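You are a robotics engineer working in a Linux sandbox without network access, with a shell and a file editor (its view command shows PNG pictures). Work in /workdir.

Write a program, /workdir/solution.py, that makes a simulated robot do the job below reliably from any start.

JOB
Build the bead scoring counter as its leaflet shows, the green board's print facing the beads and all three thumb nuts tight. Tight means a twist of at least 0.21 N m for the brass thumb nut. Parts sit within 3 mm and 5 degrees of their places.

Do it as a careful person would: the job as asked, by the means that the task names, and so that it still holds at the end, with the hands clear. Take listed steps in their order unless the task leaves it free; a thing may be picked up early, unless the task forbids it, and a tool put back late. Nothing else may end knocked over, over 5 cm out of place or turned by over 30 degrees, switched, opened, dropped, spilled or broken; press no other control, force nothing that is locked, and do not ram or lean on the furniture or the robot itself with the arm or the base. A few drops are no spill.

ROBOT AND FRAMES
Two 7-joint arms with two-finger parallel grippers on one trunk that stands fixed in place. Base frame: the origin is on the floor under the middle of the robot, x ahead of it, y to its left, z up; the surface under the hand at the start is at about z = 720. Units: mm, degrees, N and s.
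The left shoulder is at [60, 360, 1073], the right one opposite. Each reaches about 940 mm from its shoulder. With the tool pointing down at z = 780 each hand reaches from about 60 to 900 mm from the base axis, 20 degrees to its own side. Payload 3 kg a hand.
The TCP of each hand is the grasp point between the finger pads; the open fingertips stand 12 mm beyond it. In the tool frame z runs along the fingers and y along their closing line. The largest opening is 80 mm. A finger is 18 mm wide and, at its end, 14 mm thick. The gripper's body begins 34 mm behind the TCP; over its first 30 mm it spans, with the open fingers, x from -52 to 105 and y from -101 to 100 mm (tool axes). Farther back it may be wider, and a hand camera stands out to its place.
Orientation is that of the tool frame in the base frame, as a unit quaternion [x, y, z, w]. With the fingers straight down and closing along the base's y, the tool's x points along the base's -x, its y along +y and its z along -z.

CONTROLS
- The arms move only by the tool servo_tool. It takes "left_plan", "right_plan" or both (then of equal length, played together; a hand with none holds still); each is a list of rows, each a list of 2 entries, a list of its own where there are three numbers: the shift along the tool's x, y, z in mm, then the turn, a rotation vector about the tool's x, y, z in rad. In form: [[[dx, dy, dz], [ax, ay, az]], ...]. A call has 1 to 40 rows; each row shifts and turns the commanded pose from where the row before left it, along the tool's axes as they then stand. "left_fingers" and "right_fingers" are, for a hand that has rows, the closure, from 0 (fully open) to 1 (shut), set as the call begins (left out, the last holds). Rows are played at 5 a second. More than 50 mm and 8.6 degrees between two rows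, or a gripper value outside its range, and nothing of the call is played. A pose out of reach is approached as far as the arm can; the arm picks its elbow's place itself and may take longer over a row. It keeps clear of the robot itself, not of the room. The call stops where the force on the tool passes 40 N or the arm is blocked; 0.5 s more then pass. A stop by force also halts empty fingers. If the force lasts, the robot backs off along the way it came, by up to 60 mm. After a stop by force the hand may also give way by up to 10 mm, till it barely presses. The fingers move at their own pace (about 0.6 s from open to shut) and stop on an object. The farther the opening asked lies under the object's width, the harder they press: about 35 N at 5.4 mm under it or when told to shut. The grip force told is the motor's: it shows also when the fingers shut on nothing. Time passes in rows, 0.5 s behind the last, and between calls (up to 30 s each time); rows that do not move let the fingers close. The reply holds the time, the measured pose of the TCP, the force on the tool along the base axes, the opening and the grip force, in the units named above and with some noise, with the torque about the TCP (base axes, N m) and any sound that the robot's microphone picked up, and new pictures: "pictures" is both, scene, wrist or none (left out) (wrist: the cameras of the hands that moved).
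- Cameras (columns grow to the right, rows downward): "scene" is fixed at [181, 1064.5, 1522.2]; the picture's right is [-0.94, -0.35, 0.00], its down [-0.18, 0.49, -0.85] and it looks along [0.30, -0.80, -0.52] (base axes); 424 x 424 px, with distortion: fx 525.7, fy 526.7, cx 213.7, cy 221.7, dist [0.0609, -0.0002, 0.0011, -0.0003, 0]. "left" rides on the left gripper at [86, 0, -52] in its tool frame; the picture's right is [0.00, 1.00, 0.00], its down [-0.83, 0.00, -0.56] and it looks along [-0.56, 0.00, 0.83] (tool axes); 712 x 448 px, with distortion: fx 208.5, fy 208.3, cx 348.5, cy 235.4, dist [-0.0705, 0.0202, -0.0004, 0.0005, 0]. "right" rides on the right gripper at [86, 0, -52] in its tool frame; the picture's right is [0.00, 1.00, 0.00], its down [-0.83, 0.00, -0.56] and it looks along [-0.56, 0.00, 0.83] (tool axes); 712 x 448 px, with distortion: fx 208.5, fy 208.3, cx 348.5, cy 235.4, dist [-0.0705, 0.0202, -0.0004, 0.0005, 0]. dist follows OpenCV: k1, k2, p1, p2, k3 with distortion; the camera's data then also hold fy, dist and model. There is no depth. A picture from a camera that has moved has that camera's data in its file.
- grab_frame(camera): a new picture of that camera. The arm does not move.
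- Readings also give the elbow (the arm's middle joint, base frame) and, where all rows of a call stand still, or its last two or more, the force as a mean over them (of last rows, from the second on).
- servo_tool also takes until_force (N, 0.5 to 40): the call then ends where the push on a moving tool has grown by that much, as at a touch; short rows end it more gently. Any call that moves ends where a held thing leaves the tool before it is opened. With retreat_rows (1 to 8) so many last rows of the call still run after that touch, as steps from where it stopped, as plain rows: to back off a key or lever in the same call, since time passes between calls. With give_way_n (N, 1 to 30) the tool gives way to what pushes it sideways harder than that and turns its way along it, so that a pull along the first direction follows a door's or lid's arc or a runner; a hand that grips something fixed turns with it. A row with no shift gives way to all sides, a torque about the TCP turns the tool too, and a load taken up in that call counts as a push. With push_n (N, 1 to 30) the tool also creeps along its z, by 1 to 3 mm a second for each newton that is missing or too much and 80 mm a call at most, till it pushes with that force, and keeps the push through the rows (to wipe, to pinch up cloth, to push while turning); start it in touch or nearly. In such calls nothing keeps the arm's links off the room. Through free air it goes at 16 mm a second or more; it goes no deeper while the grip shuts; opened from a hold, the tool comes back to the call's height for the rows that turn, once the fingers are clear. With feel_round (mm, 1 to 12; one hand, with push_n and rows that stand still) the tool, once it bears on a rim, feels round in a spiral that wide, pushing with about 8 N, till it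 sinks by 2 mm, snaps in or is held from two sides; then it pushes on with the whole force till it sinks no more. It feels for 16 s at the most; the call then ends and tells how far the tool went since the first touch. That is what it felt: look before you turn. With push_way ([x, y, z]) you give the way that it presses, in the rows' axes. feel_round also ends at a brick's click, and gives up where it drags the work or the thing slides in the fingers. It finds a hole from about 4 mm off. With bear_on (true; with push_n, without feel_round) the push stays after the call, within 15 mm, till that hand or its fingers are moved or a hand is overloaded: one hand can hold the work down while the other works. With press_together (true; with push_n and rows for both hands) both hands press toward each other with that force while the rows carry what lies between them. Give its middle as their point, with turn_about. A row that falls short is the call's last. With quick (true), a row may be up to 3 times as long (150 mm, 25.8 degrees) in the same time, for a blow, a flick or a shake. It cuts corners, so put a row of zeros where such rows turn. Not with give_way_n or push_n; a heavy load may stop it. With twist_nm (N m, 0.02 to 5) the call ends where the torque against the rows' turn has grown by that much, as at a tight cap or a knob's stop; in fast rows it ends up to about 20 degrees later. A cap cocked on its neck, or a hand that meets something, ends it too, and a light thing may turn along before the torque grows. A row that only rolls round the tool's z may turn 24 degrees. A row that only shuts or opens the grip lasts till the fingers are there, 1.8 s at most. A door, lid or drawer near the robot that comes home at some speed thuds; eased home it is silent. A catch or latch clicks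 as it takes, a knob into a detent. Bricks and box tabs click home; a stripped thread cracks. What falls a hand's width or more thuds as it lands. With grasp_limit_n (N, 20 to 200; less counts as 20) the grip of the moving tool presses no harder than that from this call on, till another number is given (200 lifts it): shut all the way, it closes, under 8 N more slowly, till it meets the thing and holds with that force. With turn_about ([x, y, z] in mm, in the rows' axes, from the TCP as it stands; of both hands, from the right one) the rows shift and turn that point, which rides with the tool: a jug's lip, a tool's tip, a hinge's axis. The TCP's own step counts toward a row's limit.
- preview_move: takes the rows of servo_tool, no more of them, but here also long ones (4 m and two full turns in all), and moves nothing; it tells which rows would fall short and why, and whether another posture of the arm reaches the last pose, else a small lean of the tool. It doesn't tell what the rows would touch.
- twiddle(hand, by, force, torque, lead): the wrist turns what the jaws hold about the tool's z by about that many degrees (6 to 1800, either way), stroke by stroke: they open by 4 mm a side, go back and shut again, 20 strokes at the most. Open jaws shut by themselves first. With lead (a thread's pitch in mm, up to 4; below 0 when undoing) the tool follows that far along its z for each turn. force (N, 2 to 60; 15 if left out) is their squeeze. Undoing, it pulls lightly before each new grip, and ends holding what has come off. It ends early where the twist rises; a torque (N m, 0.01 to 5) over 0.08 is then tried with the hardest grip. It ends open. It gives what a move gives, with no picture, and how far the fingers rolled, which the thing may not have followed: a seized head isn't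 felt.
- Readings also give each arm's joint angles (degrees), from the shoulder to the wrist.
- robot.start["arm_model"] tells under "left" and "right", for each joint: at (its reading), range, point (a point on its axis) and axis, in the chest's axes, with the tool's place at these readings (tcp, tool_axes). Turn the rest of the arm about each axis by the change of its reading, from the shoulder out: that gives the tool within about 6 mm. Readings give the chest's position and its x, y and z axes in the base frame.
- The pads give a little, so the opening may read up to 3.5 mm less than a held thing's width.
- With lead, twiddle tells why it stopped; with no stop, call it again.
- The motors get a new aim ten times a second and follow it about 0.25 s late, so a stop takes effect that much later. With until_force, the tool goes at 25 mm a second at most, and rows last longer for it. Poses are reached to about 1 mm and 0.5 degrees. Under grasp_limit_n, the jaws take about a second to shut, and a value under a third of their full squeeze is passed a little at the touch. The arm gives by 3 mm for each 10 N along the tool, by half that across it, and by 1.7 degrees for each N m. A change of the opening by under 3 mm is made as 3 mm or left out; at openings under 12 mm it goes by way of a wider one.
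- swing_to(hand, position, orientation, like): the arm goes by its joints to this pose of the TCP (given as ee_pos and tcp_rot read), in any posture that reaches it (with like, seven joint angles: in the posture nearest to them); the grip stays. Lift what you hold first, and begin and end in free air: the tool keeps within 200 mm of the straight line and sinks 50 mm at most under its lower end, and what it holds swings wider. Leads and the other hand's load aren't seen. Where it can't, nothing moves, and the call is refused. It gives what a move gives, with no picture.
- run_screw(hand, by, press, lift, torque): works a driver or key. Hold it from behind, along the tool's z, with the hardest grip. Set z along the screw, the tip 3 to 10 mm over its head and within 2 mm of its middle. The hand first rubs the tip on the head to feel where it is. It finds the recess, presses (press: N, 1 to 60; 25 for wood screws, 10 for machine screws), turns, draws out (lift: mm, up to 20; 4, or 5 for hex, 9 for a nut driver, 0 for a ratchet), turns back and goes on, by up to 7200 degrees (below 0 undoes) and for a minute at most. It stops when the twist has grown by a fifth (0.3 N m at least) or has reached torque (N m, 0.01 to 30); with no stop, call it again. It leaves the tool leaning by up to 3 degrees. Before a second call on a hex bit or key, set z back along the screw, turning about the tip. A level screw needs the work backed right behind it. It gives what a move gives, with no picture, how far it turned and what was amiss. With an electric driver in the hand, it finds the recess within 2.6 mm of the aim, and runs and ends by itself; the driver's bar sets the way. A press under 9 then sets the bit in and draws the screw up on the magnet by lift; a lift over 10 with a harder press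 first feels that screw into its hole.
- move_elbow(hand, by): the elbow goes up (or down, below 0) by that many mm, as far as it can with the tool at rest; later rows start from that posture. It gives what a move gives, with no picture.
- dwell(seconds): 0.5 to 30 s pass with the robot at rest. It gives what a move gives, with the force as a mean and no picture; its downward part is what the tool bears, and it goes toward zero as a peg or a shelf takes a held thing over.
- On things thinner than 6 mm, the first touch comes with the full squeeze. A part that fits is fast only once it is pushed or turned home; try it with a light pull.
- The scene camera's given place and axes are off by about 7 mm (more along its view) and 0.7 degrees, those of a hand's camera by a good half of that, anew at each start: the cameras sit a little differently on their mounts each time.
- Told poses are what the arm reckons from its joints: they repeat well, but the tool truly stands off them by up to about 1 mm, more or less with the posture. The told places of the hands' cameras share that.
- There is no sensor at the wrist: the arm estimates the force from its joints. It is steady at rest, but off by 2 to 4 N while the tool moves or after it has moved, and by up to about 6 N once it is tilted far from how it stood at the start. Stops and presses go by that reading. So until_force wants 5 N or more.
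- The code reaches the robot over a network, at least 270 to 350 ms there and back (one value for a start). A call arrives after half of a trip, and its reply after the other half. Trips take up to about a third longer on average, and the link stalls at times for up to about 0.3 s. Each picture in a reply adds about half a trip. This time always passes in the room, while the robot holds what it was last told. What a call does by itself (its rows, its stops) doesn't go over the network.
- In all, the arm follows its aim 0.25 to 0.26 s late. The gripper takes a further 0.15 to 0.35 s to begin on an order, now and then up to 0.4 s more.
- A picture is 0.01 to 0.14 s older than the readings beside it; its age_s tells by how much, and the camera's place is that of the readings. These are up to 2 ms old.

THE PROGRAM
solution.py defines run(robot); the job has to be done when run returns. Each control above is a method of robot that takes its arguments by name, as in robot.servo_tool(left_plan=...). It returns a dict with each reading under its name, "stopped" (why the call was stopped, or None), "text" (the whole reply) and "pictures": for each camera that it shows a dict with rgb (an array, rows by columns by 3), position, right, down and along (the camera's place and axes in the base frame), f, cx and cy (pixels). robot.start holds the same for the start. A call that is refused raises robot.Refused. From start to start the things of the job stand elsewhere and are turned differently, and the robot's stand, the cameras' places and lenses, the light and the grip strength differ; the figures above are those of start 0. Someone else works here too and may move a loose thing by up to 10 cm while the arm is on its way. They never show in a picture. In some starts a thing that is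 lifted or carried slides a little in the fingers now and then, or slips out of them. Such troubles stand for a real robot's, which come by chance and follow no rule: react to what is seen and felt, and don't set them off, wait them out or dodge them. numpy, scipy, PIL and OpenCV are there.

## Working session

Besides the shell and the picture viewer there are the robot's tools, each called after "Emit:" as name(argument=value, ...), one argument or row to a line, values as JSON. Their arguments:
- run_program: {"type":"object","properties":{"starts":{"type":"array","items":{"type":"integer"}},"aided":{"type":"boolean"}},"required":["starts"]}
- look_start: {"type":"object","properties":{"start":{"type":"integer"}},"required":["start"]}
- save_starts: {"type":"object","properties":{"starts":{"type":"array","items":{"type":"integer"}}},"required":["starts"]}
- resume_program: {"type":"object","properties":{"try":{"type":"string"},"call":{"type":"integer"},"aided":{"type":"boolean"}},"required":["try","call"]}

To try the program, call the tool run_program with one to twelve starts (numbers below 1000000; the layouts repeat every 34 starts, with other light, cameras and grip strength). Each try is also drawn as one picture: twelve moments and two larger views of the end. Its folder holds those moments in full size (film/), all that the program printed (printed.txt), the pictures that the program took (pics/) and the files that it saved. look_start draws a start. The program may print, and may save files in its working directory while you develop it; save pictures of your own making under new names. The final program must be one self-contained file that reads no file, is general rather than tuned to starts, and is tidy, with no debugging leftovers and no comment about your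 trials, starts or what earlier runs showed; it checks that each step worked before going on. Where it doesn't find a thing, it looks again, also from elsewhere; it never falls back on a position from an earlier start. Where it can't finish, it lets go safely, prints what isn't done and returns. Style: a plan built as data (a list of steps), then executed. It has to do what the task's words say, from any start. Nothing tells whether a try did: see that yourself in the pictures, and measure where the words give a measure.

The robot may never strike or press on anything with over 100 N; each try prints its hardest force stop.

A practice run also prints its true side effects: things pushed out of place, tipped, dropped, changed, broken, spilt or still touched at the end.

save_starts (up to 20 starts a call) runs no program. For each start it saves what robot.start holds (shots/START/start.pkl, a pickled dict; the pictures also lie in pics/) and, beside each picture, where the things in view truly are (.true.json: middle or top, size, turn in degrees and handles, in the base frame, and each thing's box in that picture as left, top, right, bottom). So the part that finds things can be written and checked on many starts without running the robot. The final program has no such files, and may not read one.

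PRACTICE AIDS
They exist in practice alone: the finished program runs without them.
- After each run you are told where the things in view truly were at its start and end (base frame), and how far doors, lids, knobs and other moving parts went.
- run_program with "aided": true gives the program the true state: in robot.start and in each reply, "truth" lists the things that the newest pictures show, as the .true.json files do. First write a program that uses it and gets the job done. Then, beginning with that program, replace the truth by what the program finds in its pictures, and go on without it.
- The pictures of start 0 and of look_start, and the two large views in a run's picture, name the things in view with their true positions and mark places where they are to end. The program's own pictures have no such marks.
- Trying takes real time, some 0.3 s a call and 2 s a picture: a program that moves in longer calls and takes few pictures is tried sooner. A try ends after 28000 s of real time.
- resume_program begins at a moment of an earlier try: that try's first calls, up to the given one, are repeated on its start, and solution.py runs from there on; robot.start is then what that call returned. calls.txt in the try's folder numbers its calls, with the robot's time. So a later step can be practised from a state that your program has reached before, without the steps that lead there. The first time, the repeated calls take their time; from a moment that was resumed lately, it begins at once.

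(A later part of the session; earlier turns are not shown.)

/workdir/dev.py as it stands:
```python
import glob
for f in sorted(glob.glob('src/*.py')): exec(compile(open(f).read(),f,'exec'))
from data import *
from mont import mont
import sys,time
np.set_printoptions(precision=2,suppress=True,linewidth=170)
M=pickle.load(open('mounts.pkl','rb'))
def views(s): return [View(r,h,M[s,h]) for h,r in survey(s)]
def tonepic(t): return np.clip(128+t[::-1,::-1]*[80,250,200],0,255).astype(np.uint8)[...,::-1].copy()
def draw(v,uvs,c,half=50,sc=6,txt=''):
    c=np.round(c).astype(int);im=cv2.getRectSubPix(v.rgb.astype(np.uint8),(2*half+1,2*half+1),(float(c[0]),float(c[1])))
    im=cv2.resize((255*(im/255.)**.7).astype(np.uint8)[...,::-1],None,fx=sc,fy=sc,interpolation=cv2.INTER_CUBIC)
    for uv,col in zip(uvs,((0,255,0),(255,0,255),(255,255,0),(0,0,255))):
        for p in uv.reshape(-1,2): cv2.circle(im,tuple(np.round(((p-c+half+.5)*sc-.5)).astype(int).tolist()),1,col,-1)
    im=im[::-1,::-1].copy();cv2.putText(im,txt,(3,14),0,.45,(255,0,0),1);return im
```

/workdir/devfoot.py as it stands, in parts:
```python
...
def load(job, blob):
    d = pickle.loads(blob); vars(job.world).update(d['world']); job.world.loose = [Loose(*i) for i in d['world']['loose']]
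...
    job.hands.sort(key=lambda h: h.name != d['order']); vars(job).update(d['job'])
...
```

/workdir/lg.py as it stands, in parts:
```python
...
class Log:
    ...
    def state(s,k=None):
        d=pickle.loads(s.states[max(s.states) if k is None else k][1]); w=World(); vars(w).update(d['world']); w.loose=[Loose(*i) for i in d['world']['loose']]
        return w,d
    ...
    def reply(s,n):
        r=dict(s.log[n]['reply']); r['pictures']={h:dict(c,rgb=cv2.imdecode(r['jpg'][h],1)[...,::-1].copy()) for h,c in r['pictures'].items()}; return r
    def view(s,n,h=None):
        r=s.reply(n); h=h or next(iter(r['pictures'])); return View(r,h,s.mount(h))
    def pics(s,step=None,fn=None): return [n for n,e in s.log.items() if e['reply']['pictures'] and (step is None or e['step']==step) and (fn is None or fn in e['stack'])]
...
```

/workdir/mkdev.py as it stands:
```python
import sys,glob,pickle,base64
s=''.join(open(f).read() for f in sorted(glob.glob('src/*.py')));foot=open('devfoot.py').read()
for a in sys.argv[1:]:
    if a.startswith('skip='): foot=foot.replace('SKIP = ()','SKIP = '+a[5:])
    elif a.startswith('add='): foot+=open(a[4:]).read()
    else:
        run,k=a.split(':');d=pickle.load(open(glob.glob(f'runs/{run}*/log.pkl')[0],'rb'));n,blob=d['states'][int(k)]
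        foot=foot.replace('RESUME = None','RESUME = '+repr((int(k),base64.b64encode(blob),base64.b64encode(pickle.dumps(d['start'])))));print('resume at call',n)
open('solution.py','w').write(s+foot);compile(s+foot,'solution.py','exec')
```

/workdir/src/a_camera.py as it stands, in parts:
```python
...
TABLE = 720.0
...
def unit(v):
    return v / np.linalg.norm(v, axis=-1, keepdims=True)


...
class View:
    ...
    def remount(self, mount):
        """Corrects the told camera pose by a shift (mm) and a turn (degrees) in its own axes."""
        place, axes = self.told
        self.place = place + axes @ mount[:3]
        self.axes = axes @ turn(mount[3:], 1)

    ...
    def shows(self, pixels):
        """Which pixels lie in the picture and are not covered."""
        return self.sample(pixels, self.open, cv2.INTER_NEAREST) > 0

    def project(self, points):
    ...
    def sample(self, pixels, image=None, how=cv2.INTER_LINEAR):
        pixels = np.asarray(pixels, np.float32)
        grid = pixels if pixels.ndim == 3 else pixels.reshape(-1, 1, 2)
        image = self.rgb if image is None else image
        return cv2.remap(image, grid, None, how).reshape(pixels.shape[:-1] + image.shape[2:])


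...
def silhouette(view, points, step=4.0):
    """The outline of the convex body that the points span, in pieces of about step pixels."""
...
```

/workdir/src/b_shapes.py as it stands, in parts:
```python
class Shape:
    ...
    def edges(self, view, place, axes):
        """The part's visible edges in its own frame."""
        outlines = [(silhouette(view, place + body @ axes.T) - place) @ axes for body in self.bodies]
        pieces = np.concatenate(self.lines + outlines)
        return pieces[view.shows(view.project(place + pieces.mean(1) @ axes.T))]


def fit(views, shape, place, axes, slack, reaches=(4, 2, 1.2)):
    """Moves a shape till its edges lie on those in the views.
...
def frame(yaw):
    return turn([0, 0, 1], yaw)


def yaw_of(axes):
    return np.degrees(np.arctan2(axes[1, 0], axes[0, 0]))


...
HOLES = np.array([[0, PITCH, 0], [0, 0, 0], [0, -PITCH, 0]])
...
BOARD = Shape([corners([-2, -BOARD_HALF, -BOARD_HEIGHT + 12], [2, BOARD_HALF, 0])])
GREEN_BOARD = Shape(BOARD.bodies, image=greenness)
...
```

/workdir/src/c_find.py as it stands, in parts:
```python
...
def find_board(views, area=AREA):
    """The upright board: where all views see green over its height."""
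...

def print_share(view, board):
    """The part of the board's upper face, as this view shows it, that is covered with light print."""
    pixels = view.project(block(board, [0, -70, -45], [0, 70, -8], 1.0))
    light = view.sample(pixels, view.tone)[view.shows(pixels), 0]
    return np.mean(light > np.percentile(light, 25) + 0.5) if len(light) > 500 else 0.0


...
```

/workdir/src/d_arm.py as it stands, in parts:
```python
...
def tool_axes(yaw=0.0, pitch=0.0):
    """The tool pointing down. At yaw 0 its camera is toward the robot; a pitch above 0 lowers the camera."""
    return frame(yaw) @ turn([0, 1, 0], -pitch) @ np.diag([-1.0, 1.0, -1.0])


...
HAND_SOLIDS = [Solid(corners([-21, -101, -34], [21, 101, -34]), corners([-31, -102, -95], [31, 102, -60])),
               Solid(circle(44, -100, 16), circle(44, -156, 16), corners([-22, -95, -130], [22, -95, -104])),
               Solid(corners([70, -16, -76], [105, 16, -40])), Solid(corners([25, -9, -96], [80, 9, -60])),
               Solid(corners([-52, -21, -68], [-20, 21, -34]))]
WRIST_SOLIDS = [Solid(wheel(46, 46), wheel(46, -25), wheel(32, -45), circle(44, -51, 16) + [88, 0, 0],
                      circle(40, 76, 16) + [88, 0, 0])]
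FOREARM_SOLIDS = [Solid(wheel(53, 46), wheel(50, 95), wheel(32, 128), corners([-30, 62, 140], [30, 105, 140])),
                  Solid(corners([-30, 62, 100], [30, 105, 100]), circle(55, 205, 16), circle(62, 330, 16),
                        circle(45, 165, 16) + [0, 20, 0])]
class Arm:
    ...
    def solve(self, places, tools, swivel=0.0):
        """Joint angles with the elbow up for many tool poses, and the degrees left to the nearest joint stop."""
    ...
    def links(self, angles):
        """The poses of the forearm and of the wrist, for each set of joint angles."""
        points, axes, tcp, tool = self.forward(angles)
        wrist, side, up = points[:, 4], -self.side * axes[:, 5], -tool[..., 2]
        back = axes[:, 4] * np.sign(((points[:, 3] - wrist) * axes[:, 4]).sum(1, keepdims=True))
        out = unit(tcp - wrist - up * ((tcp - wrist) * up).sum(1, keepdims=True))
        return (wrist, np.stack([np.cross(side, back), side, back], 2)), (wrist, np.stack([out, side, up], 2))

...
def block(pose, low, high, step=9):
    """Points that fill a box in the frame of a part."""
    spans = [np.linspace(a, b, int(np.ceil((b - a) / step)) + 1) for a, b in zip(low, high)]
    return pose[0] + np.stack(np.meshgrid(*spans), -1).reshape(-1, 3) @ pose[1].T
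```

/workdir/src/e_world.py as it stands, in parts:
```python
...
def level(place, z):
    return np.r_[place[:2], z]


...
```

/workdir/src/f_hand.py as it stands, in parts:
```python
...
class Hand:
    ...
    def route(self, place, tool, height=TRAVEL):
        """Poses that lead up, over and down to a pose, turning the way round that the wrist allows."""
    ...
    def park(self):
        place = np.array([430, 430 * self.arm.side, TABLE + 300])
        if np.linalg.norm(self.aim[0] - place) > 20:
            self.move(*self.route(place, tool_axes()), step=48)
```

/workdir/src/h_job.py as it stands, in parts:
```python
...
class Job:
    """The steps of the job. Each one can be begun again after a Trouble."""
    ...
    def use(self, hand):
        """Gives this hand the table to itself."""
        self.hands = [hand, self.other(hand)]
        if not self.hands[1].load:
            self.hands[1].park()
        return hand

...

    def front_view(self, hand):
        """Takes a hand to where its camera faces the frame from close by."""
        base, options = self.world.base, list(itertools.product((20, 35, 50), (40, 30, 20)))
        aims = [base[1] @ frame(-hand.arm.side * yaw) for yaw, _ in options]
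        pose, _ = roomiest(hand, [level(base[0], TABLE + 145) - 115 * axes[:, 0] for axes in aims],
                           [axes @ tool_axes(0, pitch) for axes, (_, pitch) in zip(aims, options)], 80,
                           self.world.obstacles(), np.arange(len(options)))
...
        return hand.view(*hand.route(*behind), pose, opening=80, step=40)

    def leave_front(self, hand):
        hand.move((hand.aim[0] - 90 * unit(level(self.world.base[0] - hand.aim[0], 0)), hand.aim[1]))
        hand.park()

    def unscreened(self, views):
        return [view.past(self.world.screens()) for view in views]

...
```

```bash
        hand.release(GRIPS["frame"].opening)
        world.frame_out = False
        world.base = fit([hand.view(hand.rise(TIP + 20))], BASE, *world.base, [1, 1, 0, 0, 0, 0.3])[:2]

    def ease_in(self, hand, seated, corner, stages):
        """Sets a part into a snug seat corner first. Each stage is a shift of that corner and a tilt about it."""
        axes = self.world.base[1]
        for shift, tilt in stages:
            hand.move(carried(seated, (corner, np.eye(3)), (corner + axes @ shift, turn(axes @ tilt, 1))),
                      step=1.2, angle=0.5, until_force=10)

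    # Putting parts on the rods

    def sight_tips(self, view):
        """The pose of the frame that the tips of its rods show."""
        place, axes, share = fit([view], TIPS, *self.world.base, [1.5, 1.5, 0.7, 0, 0, 0.2], (5, 3, 1.5, 1.2))
        return (place, axes) if share > 0.35 else self.world.base

    def put_over_tips(self, hand, shape, hover, index, top, slack, stride):
        """Lowers a held part over the tips till its origin is at the height top, or within slack of it."""
        hand.move(*hand.route(level(hover[0], TRAVEL), hover[1]), step=25 if shape is BAR else 40)
        for x, y in SEARCH:
            view = hand.view(hover, step=20)
            *held, share = fit([view], shape, *hand.part, IN_PADS, (6, 4, 2, 1.2))
            if share < 0.35:
                raise Trouble("it has turned in the fingers")
            hand.part = held
            base = self.sight_tips(view.past([held[0] + body @ held[1].T for body in shape.bodies]))
            axes = frame(yaw_of(held[1]))
            if shape is BAR:
                axes = base[1] @ frame(180 * (held[1][:, 0] @ base[1][:, 0] < 0))
            elif degrees_between(axes, held[1]) < 4:
                axes = held[1]
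            place, tool = hand.pose_for((level(base[0] + base[1] @ HOLES[index], top) + [stride * x, stride * y, 0], axes))
            hand.move((level(place, hover[0][2] - 4), tool), rest=1, step=15)
            hand.move((place, tool), step=3, until_force=6)
            if hand.pose[0][2] < place[2] + slack:
                return
            hand.move(hand.rise(hover[0][2]), step=8)
        raise Trouble("it does not go over the tip")

    def fetch(self, kind, index):
        """Takes a bead or a nut for a rod. Gives the hand and a pose over that rod."""
        world = self.world
        if self.holder("frame"):
            self.return_frame(self.holder("frame"))
        carry, item = best_carry(world, self.search(kind), at_rod(world, index, kind), self.hands)
        if carry.room < ENOUGH:
            self.bring_into_open([item])
            carry, item = best_carry(world, self.search(kind), at_rod(world, index, kind), self.hands)
        if carry.room < LEAST:
            raise Trouble(f"no hand gets at the {kind}")
        return self.pick(item, carry), (level(carry.put[0], carry.pick[0][2] + TIP + 10 - TABLE), carry.put[1])

    def shows_bead(self, hand, colour, index, number, back):
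        """Looks whether the beads on a rod reach up to this one."""
        top = self.world.rod(index, BASE_TOP + BEAD_HEIGHT * (number - 0.5))
        view = hand.view(*hand.route(level(top - [back, 0, 0], TRAVEL), tool_axes()), step=48)
        return bead_evidence(view, top, colour)

    def thread_bead(self, colour, index, number):
        hand, hover = self.fetch(colour, index)
        self.put_over_tips(hand, BEAD, hover, index, SHOULDER - 1, 5, 1.8)
        hand.release(44)
        self.shows_bead(hand, colour, index, number, 90)
        self.world.stacks[index] = number

    # The board

    def take_board(self):
        world, hand = self.world, self.use(self.hands[0])
        if world.board:
            hand = self.use(min(self.hands, key=lambda hand: np.linalg.norm(hand.arm.points[0] - world.board[0])))
            axes = frame(yaw_of(world.board[1]))
            view = hand.view(*hand.route(level(world.board[0] - 150 * axes[:, 0], TRAVEL), axes @ tool_axes(0, 10)),
                             opening=80, step=48)
            *board, share = fit([view.past(world.bead_columns())], GREEN_BOARD, *world.board, [4, 4, 1, 0, 1, 2], (8, 4, 2))
        if not world.board or share < 0.3:
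            world.board = find_board(self.look_round(SURVEY))
            raise Trouble("the board is not where it was")
        *board, _ = fit([view.past(world.bead_columns())], BOARD, *board, [2, 2, 1, 0, 0.5, 1], (2, 1.2))
        self.note_board(board)
        printed, axes = print_share(view, board) > 0.02, frame(yaw_of(board[1]))
        options = list(itertools.product((2, -2, -5, -8), (31, -31), (-90, 90)))
        (place, tool), room = roomiest(hand, [board[0] + UP + y * axes[:, 1] for _, y, _ in options],
                                       [axes @ turn([0, 1, 0], lean) @ tool_axes(yaw) for lean, _, yaw in options],
                                       GRIPS["board"].opening, world.obstacles("board"), 0.3 * np.arange(len(options)))
        if room < LEAST:
            raise Trouble("the board is out of reach")
        hand.view(*hand.route(place - 50 * tool[:, 2], tool), opening=GRIPS["board"].opening, step=40)
        hand.descend(place, tool)
        hand.grip("board")
        up, along = -tool[:, 2], axes[:, 1] * (1 if printed else -1)
        offset = board[0] - hand.pose[0]
        hand.carry("board", (hand.pose[0] + up * (offset @ up) + along * (offset @ along),
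                             np.c_[np.cross(along, up), along, up]))
        world.board = None
        hand.move((place + 25 * up, tool), step=3)
        hand.move((place + 60 * up, tool), (level(place - [60, 0, 0], BOARD_TRAVEL), tool), step=20)
        return hand

    def fit_board(self):
        world, goal = self.world, self.world.seated_board()
        hand = self.use(self.holder("board") or self.take_board())
        watcher, (place, tool) = self.other(hand), hand.pose_for(goal)
        end = np.sign((place - goal[0]) @ goal[1][:, 1])
        hand.move(*hand.route(place + 25 * UP + 8 * goal[1][:, 0], tool, BOARD_TRAVEL), step=20)
        view = self.front_view(watcher)
        corner = goal[0] + goal[1] @ [0, end * BOARD_HALF, -BOARD_HEIGHT]
        tilted, upright = (-3 * end, 4, 0), (-3 * end, 0, 0)
        for x, z in SEARCH[:7]:
            hand.part = self.sight_board(view, hand.part, 0.3)
            seated = hand.pose_for(goal)
            self.ease_in(hand, seated, corner + [x, 0, z], [
                ((1, -8 * end, 22), tilted), ((-2, -8 * end, 19), tilted), ((-2, -8 * end, 13), tilted),
                ((3, -8 * end, 13), tilted), ((1, -8 * end, 12), upright), ((0, 1.5 * end, 12), upright),
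                ((0, 1.5 * end, 12), (0, 0, 0)), ((0, 0, -2), (0, 0, 0))])
            if self.sight_board(watcher.view(), hand.part, 0.3)[0][2] < goal[0][2] + 4:
                break
            hand.move(hand.rise(seated[0][2] + 25), step=4)
            view = watcher.view()
        else:
            raise Trouble("the board does not go into the groove")
        hand.release(20)
        hand.move(hand.rise(), step=15)
        world.board = self.sight_board(watcher.view(), goal, 2)
        self.leave_front(watcher)
        if world.board[0][2] > goal[0][2] + 3:
            raise Trouble("the board is not down in its groove")
        world.board_in = True

    def sight_board(self, view, expected, lean):
        """The pose of the board over the frame, where it may lean by so many degrees."""
        view, slack = view.past(self.world.bead_columns()), [lean, 6, 4, 4, lean / 2, 0]
        *board, share = fit([view], GREEN_BOARD, *expected, slack, (12, 8, 4, 2))
        if share < 0.2:
            raise Trouble("the board is not to be seen at the frame")
        return fit([view], BOARD, *board, slack, (3, 2, 1.2))[:2]

    # The bar

    def take_bar(self):
        """Gives the hand and a pose in front of the tips."""
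        world, opening = self.world, GRIPS["bar"].opening
        world.bar = world.bar or find_bar(self.unscreened(self.look_round(SURVEY)))
        if not world.bar:
            raise Trouble("the bar is not to be seen")
        carry = plan_bar(world, self.hands)
        if carry.room < LEAST:
            raise Trouble("no hand gets at the bar")
        hand, (place, tool) = self.use(carry.hand), carry.pick
        self.sight_bar(hand.view(*hand.route(level(place, TRAVEL), tool), opening=opening, step=48))
        hand.lift_elbow()
        self.sight_bar(hand.view((place + 70 * UP, tool)))
        across = (yaw_of(world.bar[1]) - lean_and_yaw(tool)[1]) % 180 - 90
        hand.descend(level(world.bar[0], place[2]), frame(across) @ tool)
        hand.grip("bar")
        hand.carry("bar", (level(hand.pose[0], world.bar[0][2]), frame(lean_and_yaw(hand.pose[1])[1] + 90)))
        world.bar = None
        return hand, (level(carry.put[0] - 60 * world.base[1][:, 0], place[2] + TIP + 10 - TABLE), carry.put[1])

    def sight_bar(self, view):
        world = self.world
        *bar, share = fit(self.unscreened([view]), BAR, *world.bar, SLIDE_AND_TURN, (6, 4, 2, 1.2))
        world.bar = bar if share > 0.55 else None
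        if not world.bar:
            raise Trouble("the bar has been moved")

    def fit_bar(self):
        hand, hover = self.take_bar()
        self.put_over_tips(hand, BAR, hover, 1, SHOULDER + BAR_HEIGHT - 3, 6, 0.9)
        hand.release(68)
        self.world.bar_on = True
        hand.view(hand.rise(), step=15)

    # The nuts

    def start_nut(self, index):
        hand, hover = self.fetch("nut", index)
        self.put_over_tips(hand, NUT, hover, index, TIP + 2, 6, 0.9)
        hand.load, self.world.nuts_on[index] = None, True
        degrees = hand.roll_left(1)
        hand.roll(degrees, THREAD * degrees / 360, twist_nm=0.25)
        hand.release(40)

    def tighten_nut(self, index):
        world = self.world
        put = at_rod(world, index, "nut")
        hand = self.use(max(self.hands, key=lambda hand: min(put(hand, 0)[1], ENOUGH)))
        place, tool = put(hand, 0)[0]
        view = hand.view(*hand.route(level(place, TIP + 40), tool, TIP + 40), opening=40, step=20)
        top, _, share = best_fit([view], NUT, [world.rod(index, TIP + z) for z in (-2, 1, 4)], np.eye(3),
                                 [1.5, 1.5, 1.5, 0, 0, 0])
        if share < 0.35:
            raise Trouble("the nut is not to be seen on the rod")
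        lowest = SHOULDER + BAR_HEIGHT + grasp_height(0)
        hand.descend(level(top, max(top[2], lowest)), tool)
        for _ in range(16):
            hand.roll(-hand.roll_left(-1))
            hand.grip("nut")
            degrees = hand.roll_left(1)
            sink = np.clip(hand.aim[0][2] - lowest, 0, THREAD * degrees / 360)
            tight = hand.roll(degrees, sink, twist_nm=0.22) and self.draw_tight(hand)
            hand.release(40)
            if tight:
                hand.view(hand.rise(TIP + 40))
                return
        raise Trouble("the nut does not draw tight")

    def draw_tight(self, hand):
        """Turns on in small steps. Tells whether the nut has taken the full twist or holds against the fingers."""
        narrowest = hand.gap
        for _ in range(int(min(hand.roll_left(1), 60) // 3)):
            twists = []
            for _ in range(3):
                hand.move(rest=2)
                twists.append(hand.reading("wrist_torque")[2])
            if np.mean(twists) > TIGHT + 0.1 or (narrowest < 28.6 and hand.gap > narrowest + 0.45):
                return True
            hand.roll(3)
            narrowest = min(narrowest, hand.gap)
        return False

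    # The end, and what follows a Trouble

    def finish(self):
        hand = self.use(self.hands[0])
        self.front_view(hand)
        self.leave_front(hand)

    def recover(self):
        """Takes the hands up, lays back small parts and looks for what has fallen."""
        for hand in self.hands:
            hand.withdraw()
        for hand in self.hands:
            if hand.load and hand.load.kind not in ("board", "frame"):
                self.set_down(hand, *hand.load.origin)
        for hand in list(self.hands):
            lost, hand.lost = hand.lost, None
            if lost in PARTS:
                self.note_rounds(self.look_round(SURVEY))

    def give_up(self):
        """Puts back what the hands hold and takes them away."""
        for hand in list(self.hands):
            with contextlib.suppress(Trouble):
                hand.withdraw()
                if hand.load:
                    self.set_down(hand, *hand.load.origin)
                hand.park()
EOF
cat > src/z_run.py <<'EOF'


@dataclass
class Step:
    name: str
    action: object
    arguments: tuple = ()
    tries: int = 6


RODS = ("left", "middle", "right")
PLAN = [
    Step("find the parts", Job.survey, tries=3),
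    Step("bring awkward parts into the open", Job.clear_awkward),
    *[Step(f"{colour} bead {number} on the {RODS[index]} rod", Job.thread_bead, (colour, index, number))
      for colour, index in HOME_ROD.items() for number in (1, 2, 3, 4)],
    *[Step(f"black bead on the {rod} rod", Job.thread_bead, ("black", index, 5)) for index, rod in enumerate(RODS)],
    Step("bring awkward nuts into the open", Job.clear_awkward),
    Step("board in the groove", Job.fit_board),
    Step("bar on the rods", Job.fit_bar),
    *[step for index, rod in enumerate(RODS) for step in (
        Step(f"nut on the {rod} rod", Job.start_nut, (index,)),
        Step(f"nut on the {rod} rod tight", Job.tighten_nut, (index,)))],
    Step("check the counter", Job.finish, tries=2),
]


def attempt(job, step):
    for number in range(step.tries):
        try:
            job.retrying = number > 0
            if job.retrying:
                job.recover()
            step.action(job, *step.arguments)
            return True
        except Trouble as trouble:
            print(f"{step.name}: {trouble}")
    return False


def run(robot):
    job = Job(robot)
    for number, step in enumerate(PLAN):
        if not attempt(job, step):
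            job.give_up()
            print("Not done:", "; ".join(rest.name for rest in PLAN[number:]))
            return
    print("The counter is built.")
EOF
python - <<'EOF'
def sub(path, old, new, count=1):
    s=open(path).read(); assert old in s, (path, old); open(path,'w').write(s.replace(old,new,count))
sub('src/h_job.py','behind = pose[0] - 90 * unit(level(pose[0], 0) - level(base[0], 0)) * -1, pose[1]','behind = pose[0] - 90 * unit(level(base[0] - pose[0], 0)), pose[1]')
sub('src/h_job.py','        self.board_goal = None\n','')
sub('src/e_world.py','''    def rod(self, index, z):''','''    def of_kind(self, kind):
        return [item for item in self.loose if item.kind == kind]

    def rod(self, index, z):''')
open('src/c_find.py','a').write('''

def sight_hanging_frame(view, expected):
    """The pose of the frame as it hangs from the fingers."""
    drop = np.array([0, 0, SHOULDER - BASE_TOP])
    place, axes, share = fit([view], Shape([], [line - drop for line in FRAME.lines]),
                             expected[0] + expected[1] @ drop, expected[1], [0.4, 0.4, 1.5, 2, 2, 2], (8, 4, 2, 1.2))
    return (place - axes @ drop, axes) if share > 0.4 else expected
''')
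open('src/g_plan.py','a').write('''

def best_carry(world, items, put, hands):
    """Of parts of one kind, the one that is best taken to where put says: the way and the part."""
    best = Carry(), items[0]
    for item in items:
        if best[0].worth < AMPLE:
            best = max(best, (plan_carry(world, item, put, hands), item), key=lambda entry: entry[0].worth)
    return best


def plan_shift(world, item, hands):
    """The best way to take a bead or a nut to an open place."""
    side = hands[0].arm.side if len(hands) == 1 else 0
    return plan_carry(world, item, at_spot(world, item, free_spot(world, item, side)), hands)


def best_shift(world, items, teams):
    """The part that one of the teams of hands can best take to an open place: the way and the part.

    Where that is a close thing because of a neighbour, it is the neighbour."""
    def best(world, items):
        return max(((plan_shift(world, item, hands), item) for item in items for hands in teams),
                   key=lambda entry: entry[0].worth)

    carry, item = best(world, items)
    for other in world.loose if carry.room < ENOUGH else ():
        if other not in items and np.linalg.norm(other.place - item.place) < 75:
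            without = world.changed(loose=[rest for rest in world.loose if rest is not other])
            first = best(world, [other])
            if min(first[0].room, best(without, [item])[0].room) > max(LEAST, carry.room + 2):
                return first
    return carry, item


def plan_bar(world, hands):
    """The best way to take the bar by its middle and put it on the rods."""
    best, obstacles = Carry(), world.obstacles("bar")
    for (rank, hand), pitch in itertools.product(enumerate(hands), (0, -10, 10, -20, -30)):
        start, room = roomiest(hand, level(world.bar[0], TABLE + grasp_height(pitch)),
                               [world.bar[1] @ tool_axes(yaw, pitch) for yaw in (90, -90)], GRIPS["bar"].opening, obstacles)
        end, end_room = roomiest(hand, world.rod(1, SHOULDER + grasp_height(pitch)),
                                 [world.base[1] @ tool_axes(yaw, pitch) for yaw in (90, -90)], 70,
                                 world.obstacles("bar", "board", 1))
        worth = min(room, end_room) - 0.3 * abs(pitch) - rank
        if worth > best.worth:
            best = Carry(hand, start, end, min(room, end_room), worth)
    return best
''')
sub('devfoot.py',"(h.mount, h.aim, h.holding) for h","(h.mount, h.aim, None) for h")
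sub('devfoot.py',"for h in job.hands: h.mount, h.aim, h.holding = d['hands'][h.name]","for h in job.hands: h.mount, h.aim, _ = d['hands'][h.name]")
sub('devfoot.py',"; print(f'## {k} {step.name} call {spy.n} t {spy.t}')","")
sub('devfoot.py',"    pickle.dump(dict(log","    print('calls', spy.n, 't', spy.t, 'heard', [(e['n'], e['reply']['heard']) for e in spy.log if e['reply'].get('heard') and 'thread_bead' not in e['stack'][:1] or e['reply'].get('heard') and e['stack'][1] != 'release'])\n    pickle.dump(dict(log")
EOF
python - <<'EOF'
import pickle
d=pickle.load(open('runs/017_start0/log.pkl','rb'))
print([(e['n'],e['stack'][:2],e['reply']['heard']) for e in d['log'] if e['reply'].get('heard')])
EOF
cat > t21.py <<'EOF'
from lg import *
F=pickle.load(open('found.pkl','rb'));L=Log('017_start0')
class Rb: start=L.start
job=Job(Rb);l,r=job.hands
def arm_pts(hand,place,tool):
    a=hand.arm.solve(place[None],tool[None])[0];fo,wr=hand.arm.links(a)
    P=[place+s.points@tool.T for s in HAND_SOLIDS]+[wr[0][0]+s.points@wr[1][0].T for s in WRIST_SOLIDS]+[fo[0][0]+s.points@fo[1][0].T for s in FOREARM_SOLIDS]
    return np.concatenate(P),a[0]
for s,w in F.items():
    W=World();vars(W).update(w);W.stacks=[5,5,5];W.board_in=True;job.world=W
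    got={}
    l.view=lambda *p,**k: got.update(p=p[-1])
    job.front_view(l);p=got['p']
    A,a=arm_pts(l,*p);g=W.seated_board()
    D=[KDTree(A).query(arm_pts(r,g[0]+[0,y,z],tool_axes(yaw))[0])[0].min() for y in (31,-31) for z in (0,25) for yaw in (90,-90)]
    print(s,W.base[0][:2],p[0],np.round(lean_and_yaw(p[1])[1]),np.round(np.linalg.norm(lean_and_yaw(p[1])[0])),a.round(),np.round(min(D)))
EOF
python t21.py
```

```text
[(70, ['thread_bead', 'release'], 'thud'), (80, ['thread_bead', 'release'], 'thud'), (90, ['thread_bead', 'release'], 'thud'), (110, ['thread_bead', 'release'], 'thud'), (120, ['thread_bead', 'release'], 'thud'), (130, ['thread_bead', 'release'], 'thud'), (150, ['thread_bead', 'release'], 'thud'), (160, ['thread_bead', 'release'], 'thud'), (170, ['thread_bead', 'release'], 'thud')]
0 [650.07  11.55] [542.05  51.01 865.  ] -20.0 30.0 [ 25.  22.  -0. 128. -87.   2.  91.] 5.0
1 [ 600.09 -138.32] [492.06 -98.9  865.  ] -20.0 30.0 [ 43.  27.  -0. 120. -66.  12.  86.] 5.0
2 [599.99 -38.35] [491.83   0.7  865.  ] -20.0 30.0 [ 33.  20.  -0. 130. -86.   7.  98.] 5.0
3 [600.43 -87.46] [492.31 -48.28 865.  ] -20.0 30.0 [ 38.  23.  -0. 126. -76.   9.  91.] 5.0
5 [599.69 -88.03] [491.63 -48.69 865.  ] -20.0 30.0 [ 38.  23.  -0. 126. -76.   9.  92.] 5.0
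7 [699.51  12.35] [591.43  51.66 865.  ] -20.0 40.0 [ 38.  30.  -0. 132.  30. -23. -14.] 9.0
8 [599.79  11.74] [491.84  51.39 865.  ] -20.0 20.0 [ 31.  15.  -0. 141. -39.   6.  49.] 4.0
12 [599.96  11.78] [491.87  51.04 865.  ] -20.0 20.0 [ 31.  15.  -0. 141. -40.   6.  50.] 4.0
13 [599.61  12.17] [491.55  51.54 865.  ] -20.0 20.0 [ 31.  15.  -0. 141. -40.   6.  50.] 4.0
16 [699.81 -38.62] [591.77   0.76 865.  ] -20.0 40.0 [ 45.  33.  -0. 123.  50. -20. -29.] 9.0
19 [ 649.93 -137.66] [541.85 -98.37 865.  ] -20.0 30.0 [ 40.  31.  -0. 114. -58.  12.  75.] 5.0
24 [650.22 -38.46] [542.17   0.89 865.  ] -20.0 30.0 [ 30.  24.  -0. 125. -76.   5.  85.] 5.0
```

```bash
cd /workdir && cat > t21.py <<'EOF'
from lg import *
F=pickle.load(open('found.pkl','rb'));L=Log('017_start0')
class Rb: start=L.start
job=Job(Rb);l,r=job.hands
def dense(s):
    h=ConvexHull(s.points);w=np.random.default_rng(0).dirichlet([.6]*3,12);return np.concatenate([s.points,(w@s.points[h.simplices]).reshape(-1,3)])
DH,DW,DF=[np.concatenate([dense(s) for s in S]) for S in (HAND_SOLIDS,WRIST_SOLIDS,FOREARM_SOLIDS)]
def arm_pts(hand,place,tool):
    a,sp=hand.arm.solve(place[None],tool[None]);fo,wr=hand.arm.links(a)
    return np.concatenate([place+DH@tool.T,wr[0][0]+DW@wr[1][0].T,fo[0][0]+DF@fo[1][0].T]),a[0],sp[0]
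v0=L.view(222);v0.remount(np.zeros(6));rel=((v0.place-v0.tcp)@v0.tool,v0.tool.T@v0.axes)
B=[np.array([x,y,740.]) for x,y in ((600,12),(600,-138),(700,12),(700,-138),(650,-60))]
R=[KDTree(np.concatenate([arm_pts(r,b+[23+dx,y,145+z],tool_axes(yaw))[0] for y in (31,-31) for dx,z in ((0,0),(8,25),(0,100)) for yaw in (90,-90)])) for b in B]
out=[]
for d,z,pitch,yaw in itertools.product((150,180,210),(120,150,190),(10,18,26),(10,25,40)):
    D=[];J=[];S=[]
    for b,T in zip(B,R):
        p=level(b,720+z)-d*frame(-yaw)[:,0];t=tool_axes(-yaw,pitch);A,a,sp=arm_pts(l,p,t);D.append(T.query(A[::3],distance_upper_bound=150)[0].min());J.append(a[5]);S.append(sp)
    v0.place,v0.axes=p+t@rel[0],t@rel[1]
    vis=[len(BOARD.edges(v0,b+[23,0,144+h],np.eye(3)))/len(silhouette(v0,b+[23,0,144+h]+BOARD.bodies[0])) for h in (0,25)]
    bar=v0.shows(v0.project(b+HOLES+[0,0,175])).sum()
    out.append((d,z,pitch,yaw,min(D),min(J),min(S),*vis,bar,np.linalg.norm(v0.place-b-[23,0,90])))
for o in out:
    if o[4]>40 and o[5]>10 and o[6]>5 and o[8]>.85: print(np.round(o,2))
EOF
python t21.py
```

```text
[210.   190.    26.    10.    51.5   11.33  19.08   1.     1.     3.   344.87]
```

```bash
cd /workdir && sed -i 's/    if o\[4\]>40.*/    if o[4]>28 and o[6]>5 and o[7]>.6: print(np.round(o,2))/' t21.py && python t21.py
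```

```text
[150.   120.    26.    25.    35.98 -15.15  17.85   0.97   0.65   0.   272.19]
[180.   120.    18.    25.    33.73   0.62  25.46   0.65   0.56   0.   301.1 ]
[180.   120.    18.    40.    38.76   0.31  25.3    0.67   0.57   0.   298.08]
[180.   120.    26.    25.    61.23 -17.94  15.06   1.     0.67   0.   302.11]
[180.   150.    18.    40.    31.67   2.65  20.79   1.     0.68   0.   302.85]
[180.   150.    26.    10.    42.28   9.29   7.79   1.     1.     3.   307.13]
[180.   150.    26.    25.    54.59  -5.8   10.71   1.     1.     3.   305.46]
[180.   190.    26.    25.    39.82   0.62  21.32   1.     1.     3.   314.35]
[180.   190.    26.    40.    30.85   0.17  21.13   1.     1.     3.   311.44]
[210.   120.    18.    10.    45.32   9.12  21.15   0.65   0.56   0.   332.62]
[210.   120.    18.    25.    62.25   0.17  22.77   0.66   0.57   0.   330.92]
[210.   120.    18.    40.    37.52  -0.15  22.69   0.67   0.58   0.   327.89]
[210.   120.    26.    25.    89.34 -20.65  11.41   1.     0.68   0.   332.05]
[210.   150.    10.    40.    32.86  11.97  17.95   0.67   0.57   0.   331.02]
[210.   150.    18.    10.    36.63  11.34  22.76   1.     0.67   0.   336.9 ]
[210.   150.    18.    25.    50.57   1.88  16.81   1.     0.68   0.   335.23]
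[210.   150.    18.    40.    60.17   1.56  16.57   1.     0.69   0.   332.23]
[210.   150.    26.    25.    81.43 -15.24  13.92   1.     1.     3.   335.09]
[210.   190.    18.    25.    37.17   7.92  14.14   1.     1.     3.   344.97]
[210.   190.    18.    40.    46.13   7.71  13.96   1.     1.     3.   342.05]
[210.   190.    26.    10.    51.5   11.33  19.08   1.     1.     3.   344.87]
[210.   190.    26.    25.    64.53  -0.7   17.47   1.     1.     3.   343.22]
[210.   190.    26.    40.    47.97  -0.99  17.34   1.     1.     3.   340.27]
```

```bash
cd /workdir && python - <<'EOF'
def sub(path, old, new, count=1):
    s=open(path).read(); assert old in s, (path, old); open(path,'w').write(s.replace(old,new,count))
s=open('src/h_job.py').read()
a=s.index('    def front_view');b=s.index('    def unscreened')
s=s[:a]+'''    def front_view(self, hand):
        """Takes a hand to where its camera faces the frame and the other hand has room to work there."""
        place, axes = self.world.base[0], self.world.base[1] @ frame(-22 * hand.arm.side)
        return hand.view(*hand.route(level(place, TABLE + 170) - 200 * axes[:, 0], axes @ tool_axes(0, 26)),
                         opening=80, step=40)

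'''+s[b:]
s=s.replace('self.leave_front(watcher)','watcher.park()').replace('self.leave_front(hand)','hand.park()')
open('src/h_job.py','w').write(s)
s=open('t21.py').read();s=s[:s.index('out=[]')]+'''
for b,T in zip(B,R):
    l.aim=(np.array([430,430,1020.]),tool_axes());l.reply=L.reply(212)
    print(b,[int(min(150,T.query(arm_pts(l,*p)[0][::3],distance_upper_bound=150)[0].min())) for p in l.route(level(b,890)-200*frame(-22)[:,0],tool_axes(-22,26))])
'''
open('t21.py','w').write(s)
EOF
python t21.py; python t20.py >/dev/null; cat > t20.py <<'EOF'
from lg import *
L=Log('017_start3');V=[L.view(n) for n in L.pics(0)]
for v in V: v.remount(M[3,v.hand])
b=find_board(V);print(b[0],yaw_of(b[1]))
for v in V: print(round(print_share(v,b),3),np.round(unit(v.place-b[0]+[0,0,25])@b[1],2))
EOF
python t20.py; python mkdev.py
```

```text
[600.  12. 740.] [150, 150, 142, 111, 83, 58, 52, 34, 23, 72]
[ 600. -138.  740.] [150, 150, 150, 150, 150, 147, 110, 79, 63, 47, 32, 28, 72]
[700.  12. 740.] [150, 150, 150, 140, 109, 80, 59, 40, 21, 66]
[ 700. -138.  740.] [150, 150, 150, 150, 150, 150, 148, 117, 91, 75, 55, 36, 20, 61]
[650. -60. 740.] [150, 150, 150, 150, 147, 114, 86, 68, 52, 35, 25, 70]
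[ 769.88 -313.93  881.91] 11.06277274400329
0.222 [-0.32  0.88  0.36]
0.0 [0.01 0.94 0.35]
0.0 [-0.1   0.89  0.45]
0.096 [-0.03  0.94  0.35]
0.0 [0.14 0.93 0.35]
0.376 [-0.39  0.85  0.34]
0.41 [-0.42  0.79  0.44]
0.0 [-0.72  0.37  0.59]
0.367 [-0.33  0.44  0.83]
0.211 [-0.16  0.84  0.52]
0.268 [-0.33  0.61  0.73]
0.0 [0.06 0.62 0.78]
0.259 [-0.48  0.79  0.38]
0.0 [-0.49  0.72  0.49]
```

```bash
cd /workdir && python - <<'EOF'
def sub(path, old, new, count=1):
    s=open(path).read(); assert old in s, (path, old); open(path,'w').write(s.replace(old,new,count))
sub('src/h_job.py','''        return hand.view(*hand.route(level(place, TABLE + 170) - 200 * axes[:, 0], axes @ tool_axes(0, 26)),
                         opening=80, step=40)
''','''        place, tool = level(place, TABLE + 170) - 200 * axes[:, 0], axes @ tool_axes(0, 26)
        return hand.view(*hand.route(place + [-40, 110 * hand.arm.side, 0], tool), (place, tool), opening=80, step=40)
''')
sub('src/h_job.py','        watcher.park()\n','        self.use(watcher)\n')
sub('src/c_find.py','''def print_share(view, board):
    """The part of the board's upper face, as this view shows it, that is covered with light print."""''','''def shows_blank(view, board):
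    """Whether the view shows the side of the board that has no light print along its top."""''')
sub('src/c_find.py','return np.mean(light > np.percentile(light, 25) + 0.5) if len(light) > 500 else 0.0','return len(light) > 3000 and np.mean(light > np.percentile(light, 25) + 0.5) < 0.02')
sub('src/h_job.py','printed, axes = print_share(view, board) > 0.02, frame','blank, axes = shows_blank(view, board), frame')
sub('src/h_job.py','(1 if printed else -1)','(-1 if blank else 1)')
EOF
cat > t20.py <<'EOF'
from lg import *
L=Log('017_start0');W,_=L.state(17);v=L.view(213)
b=fit([v],GREEN_BOARD,*W.board,[4,4,1,0,1,2],(8,4,2));print(W.board[0],b[0],b[2]);b=fit([v],BOARD,*b[:2],[2, 2, 1, 0, 0.5, 1], (2, 1.2));print(b[0],yaw_of(b[1]),b[2])
pixels = v.project(block(b, [0, -70, -45], [0, 70, -8], 1.0));light = v.sample(pixels, v.tone)[v.shows(pixels), 0];print(len(light),np.mean(light > np.percentile(light, 25) + 0.5),shows_blank(v,b))
EOF
python t20.py; python mkdev.py
```

```text
[ 771.24 -232.49  880.52] [ 773.67 -232.43  879.37] 0.8138933181762695
[ 773.23 -232.33  880.93] 1.6993080877888669 0.9431818127632141
5358 0.30104516610675625 False
```

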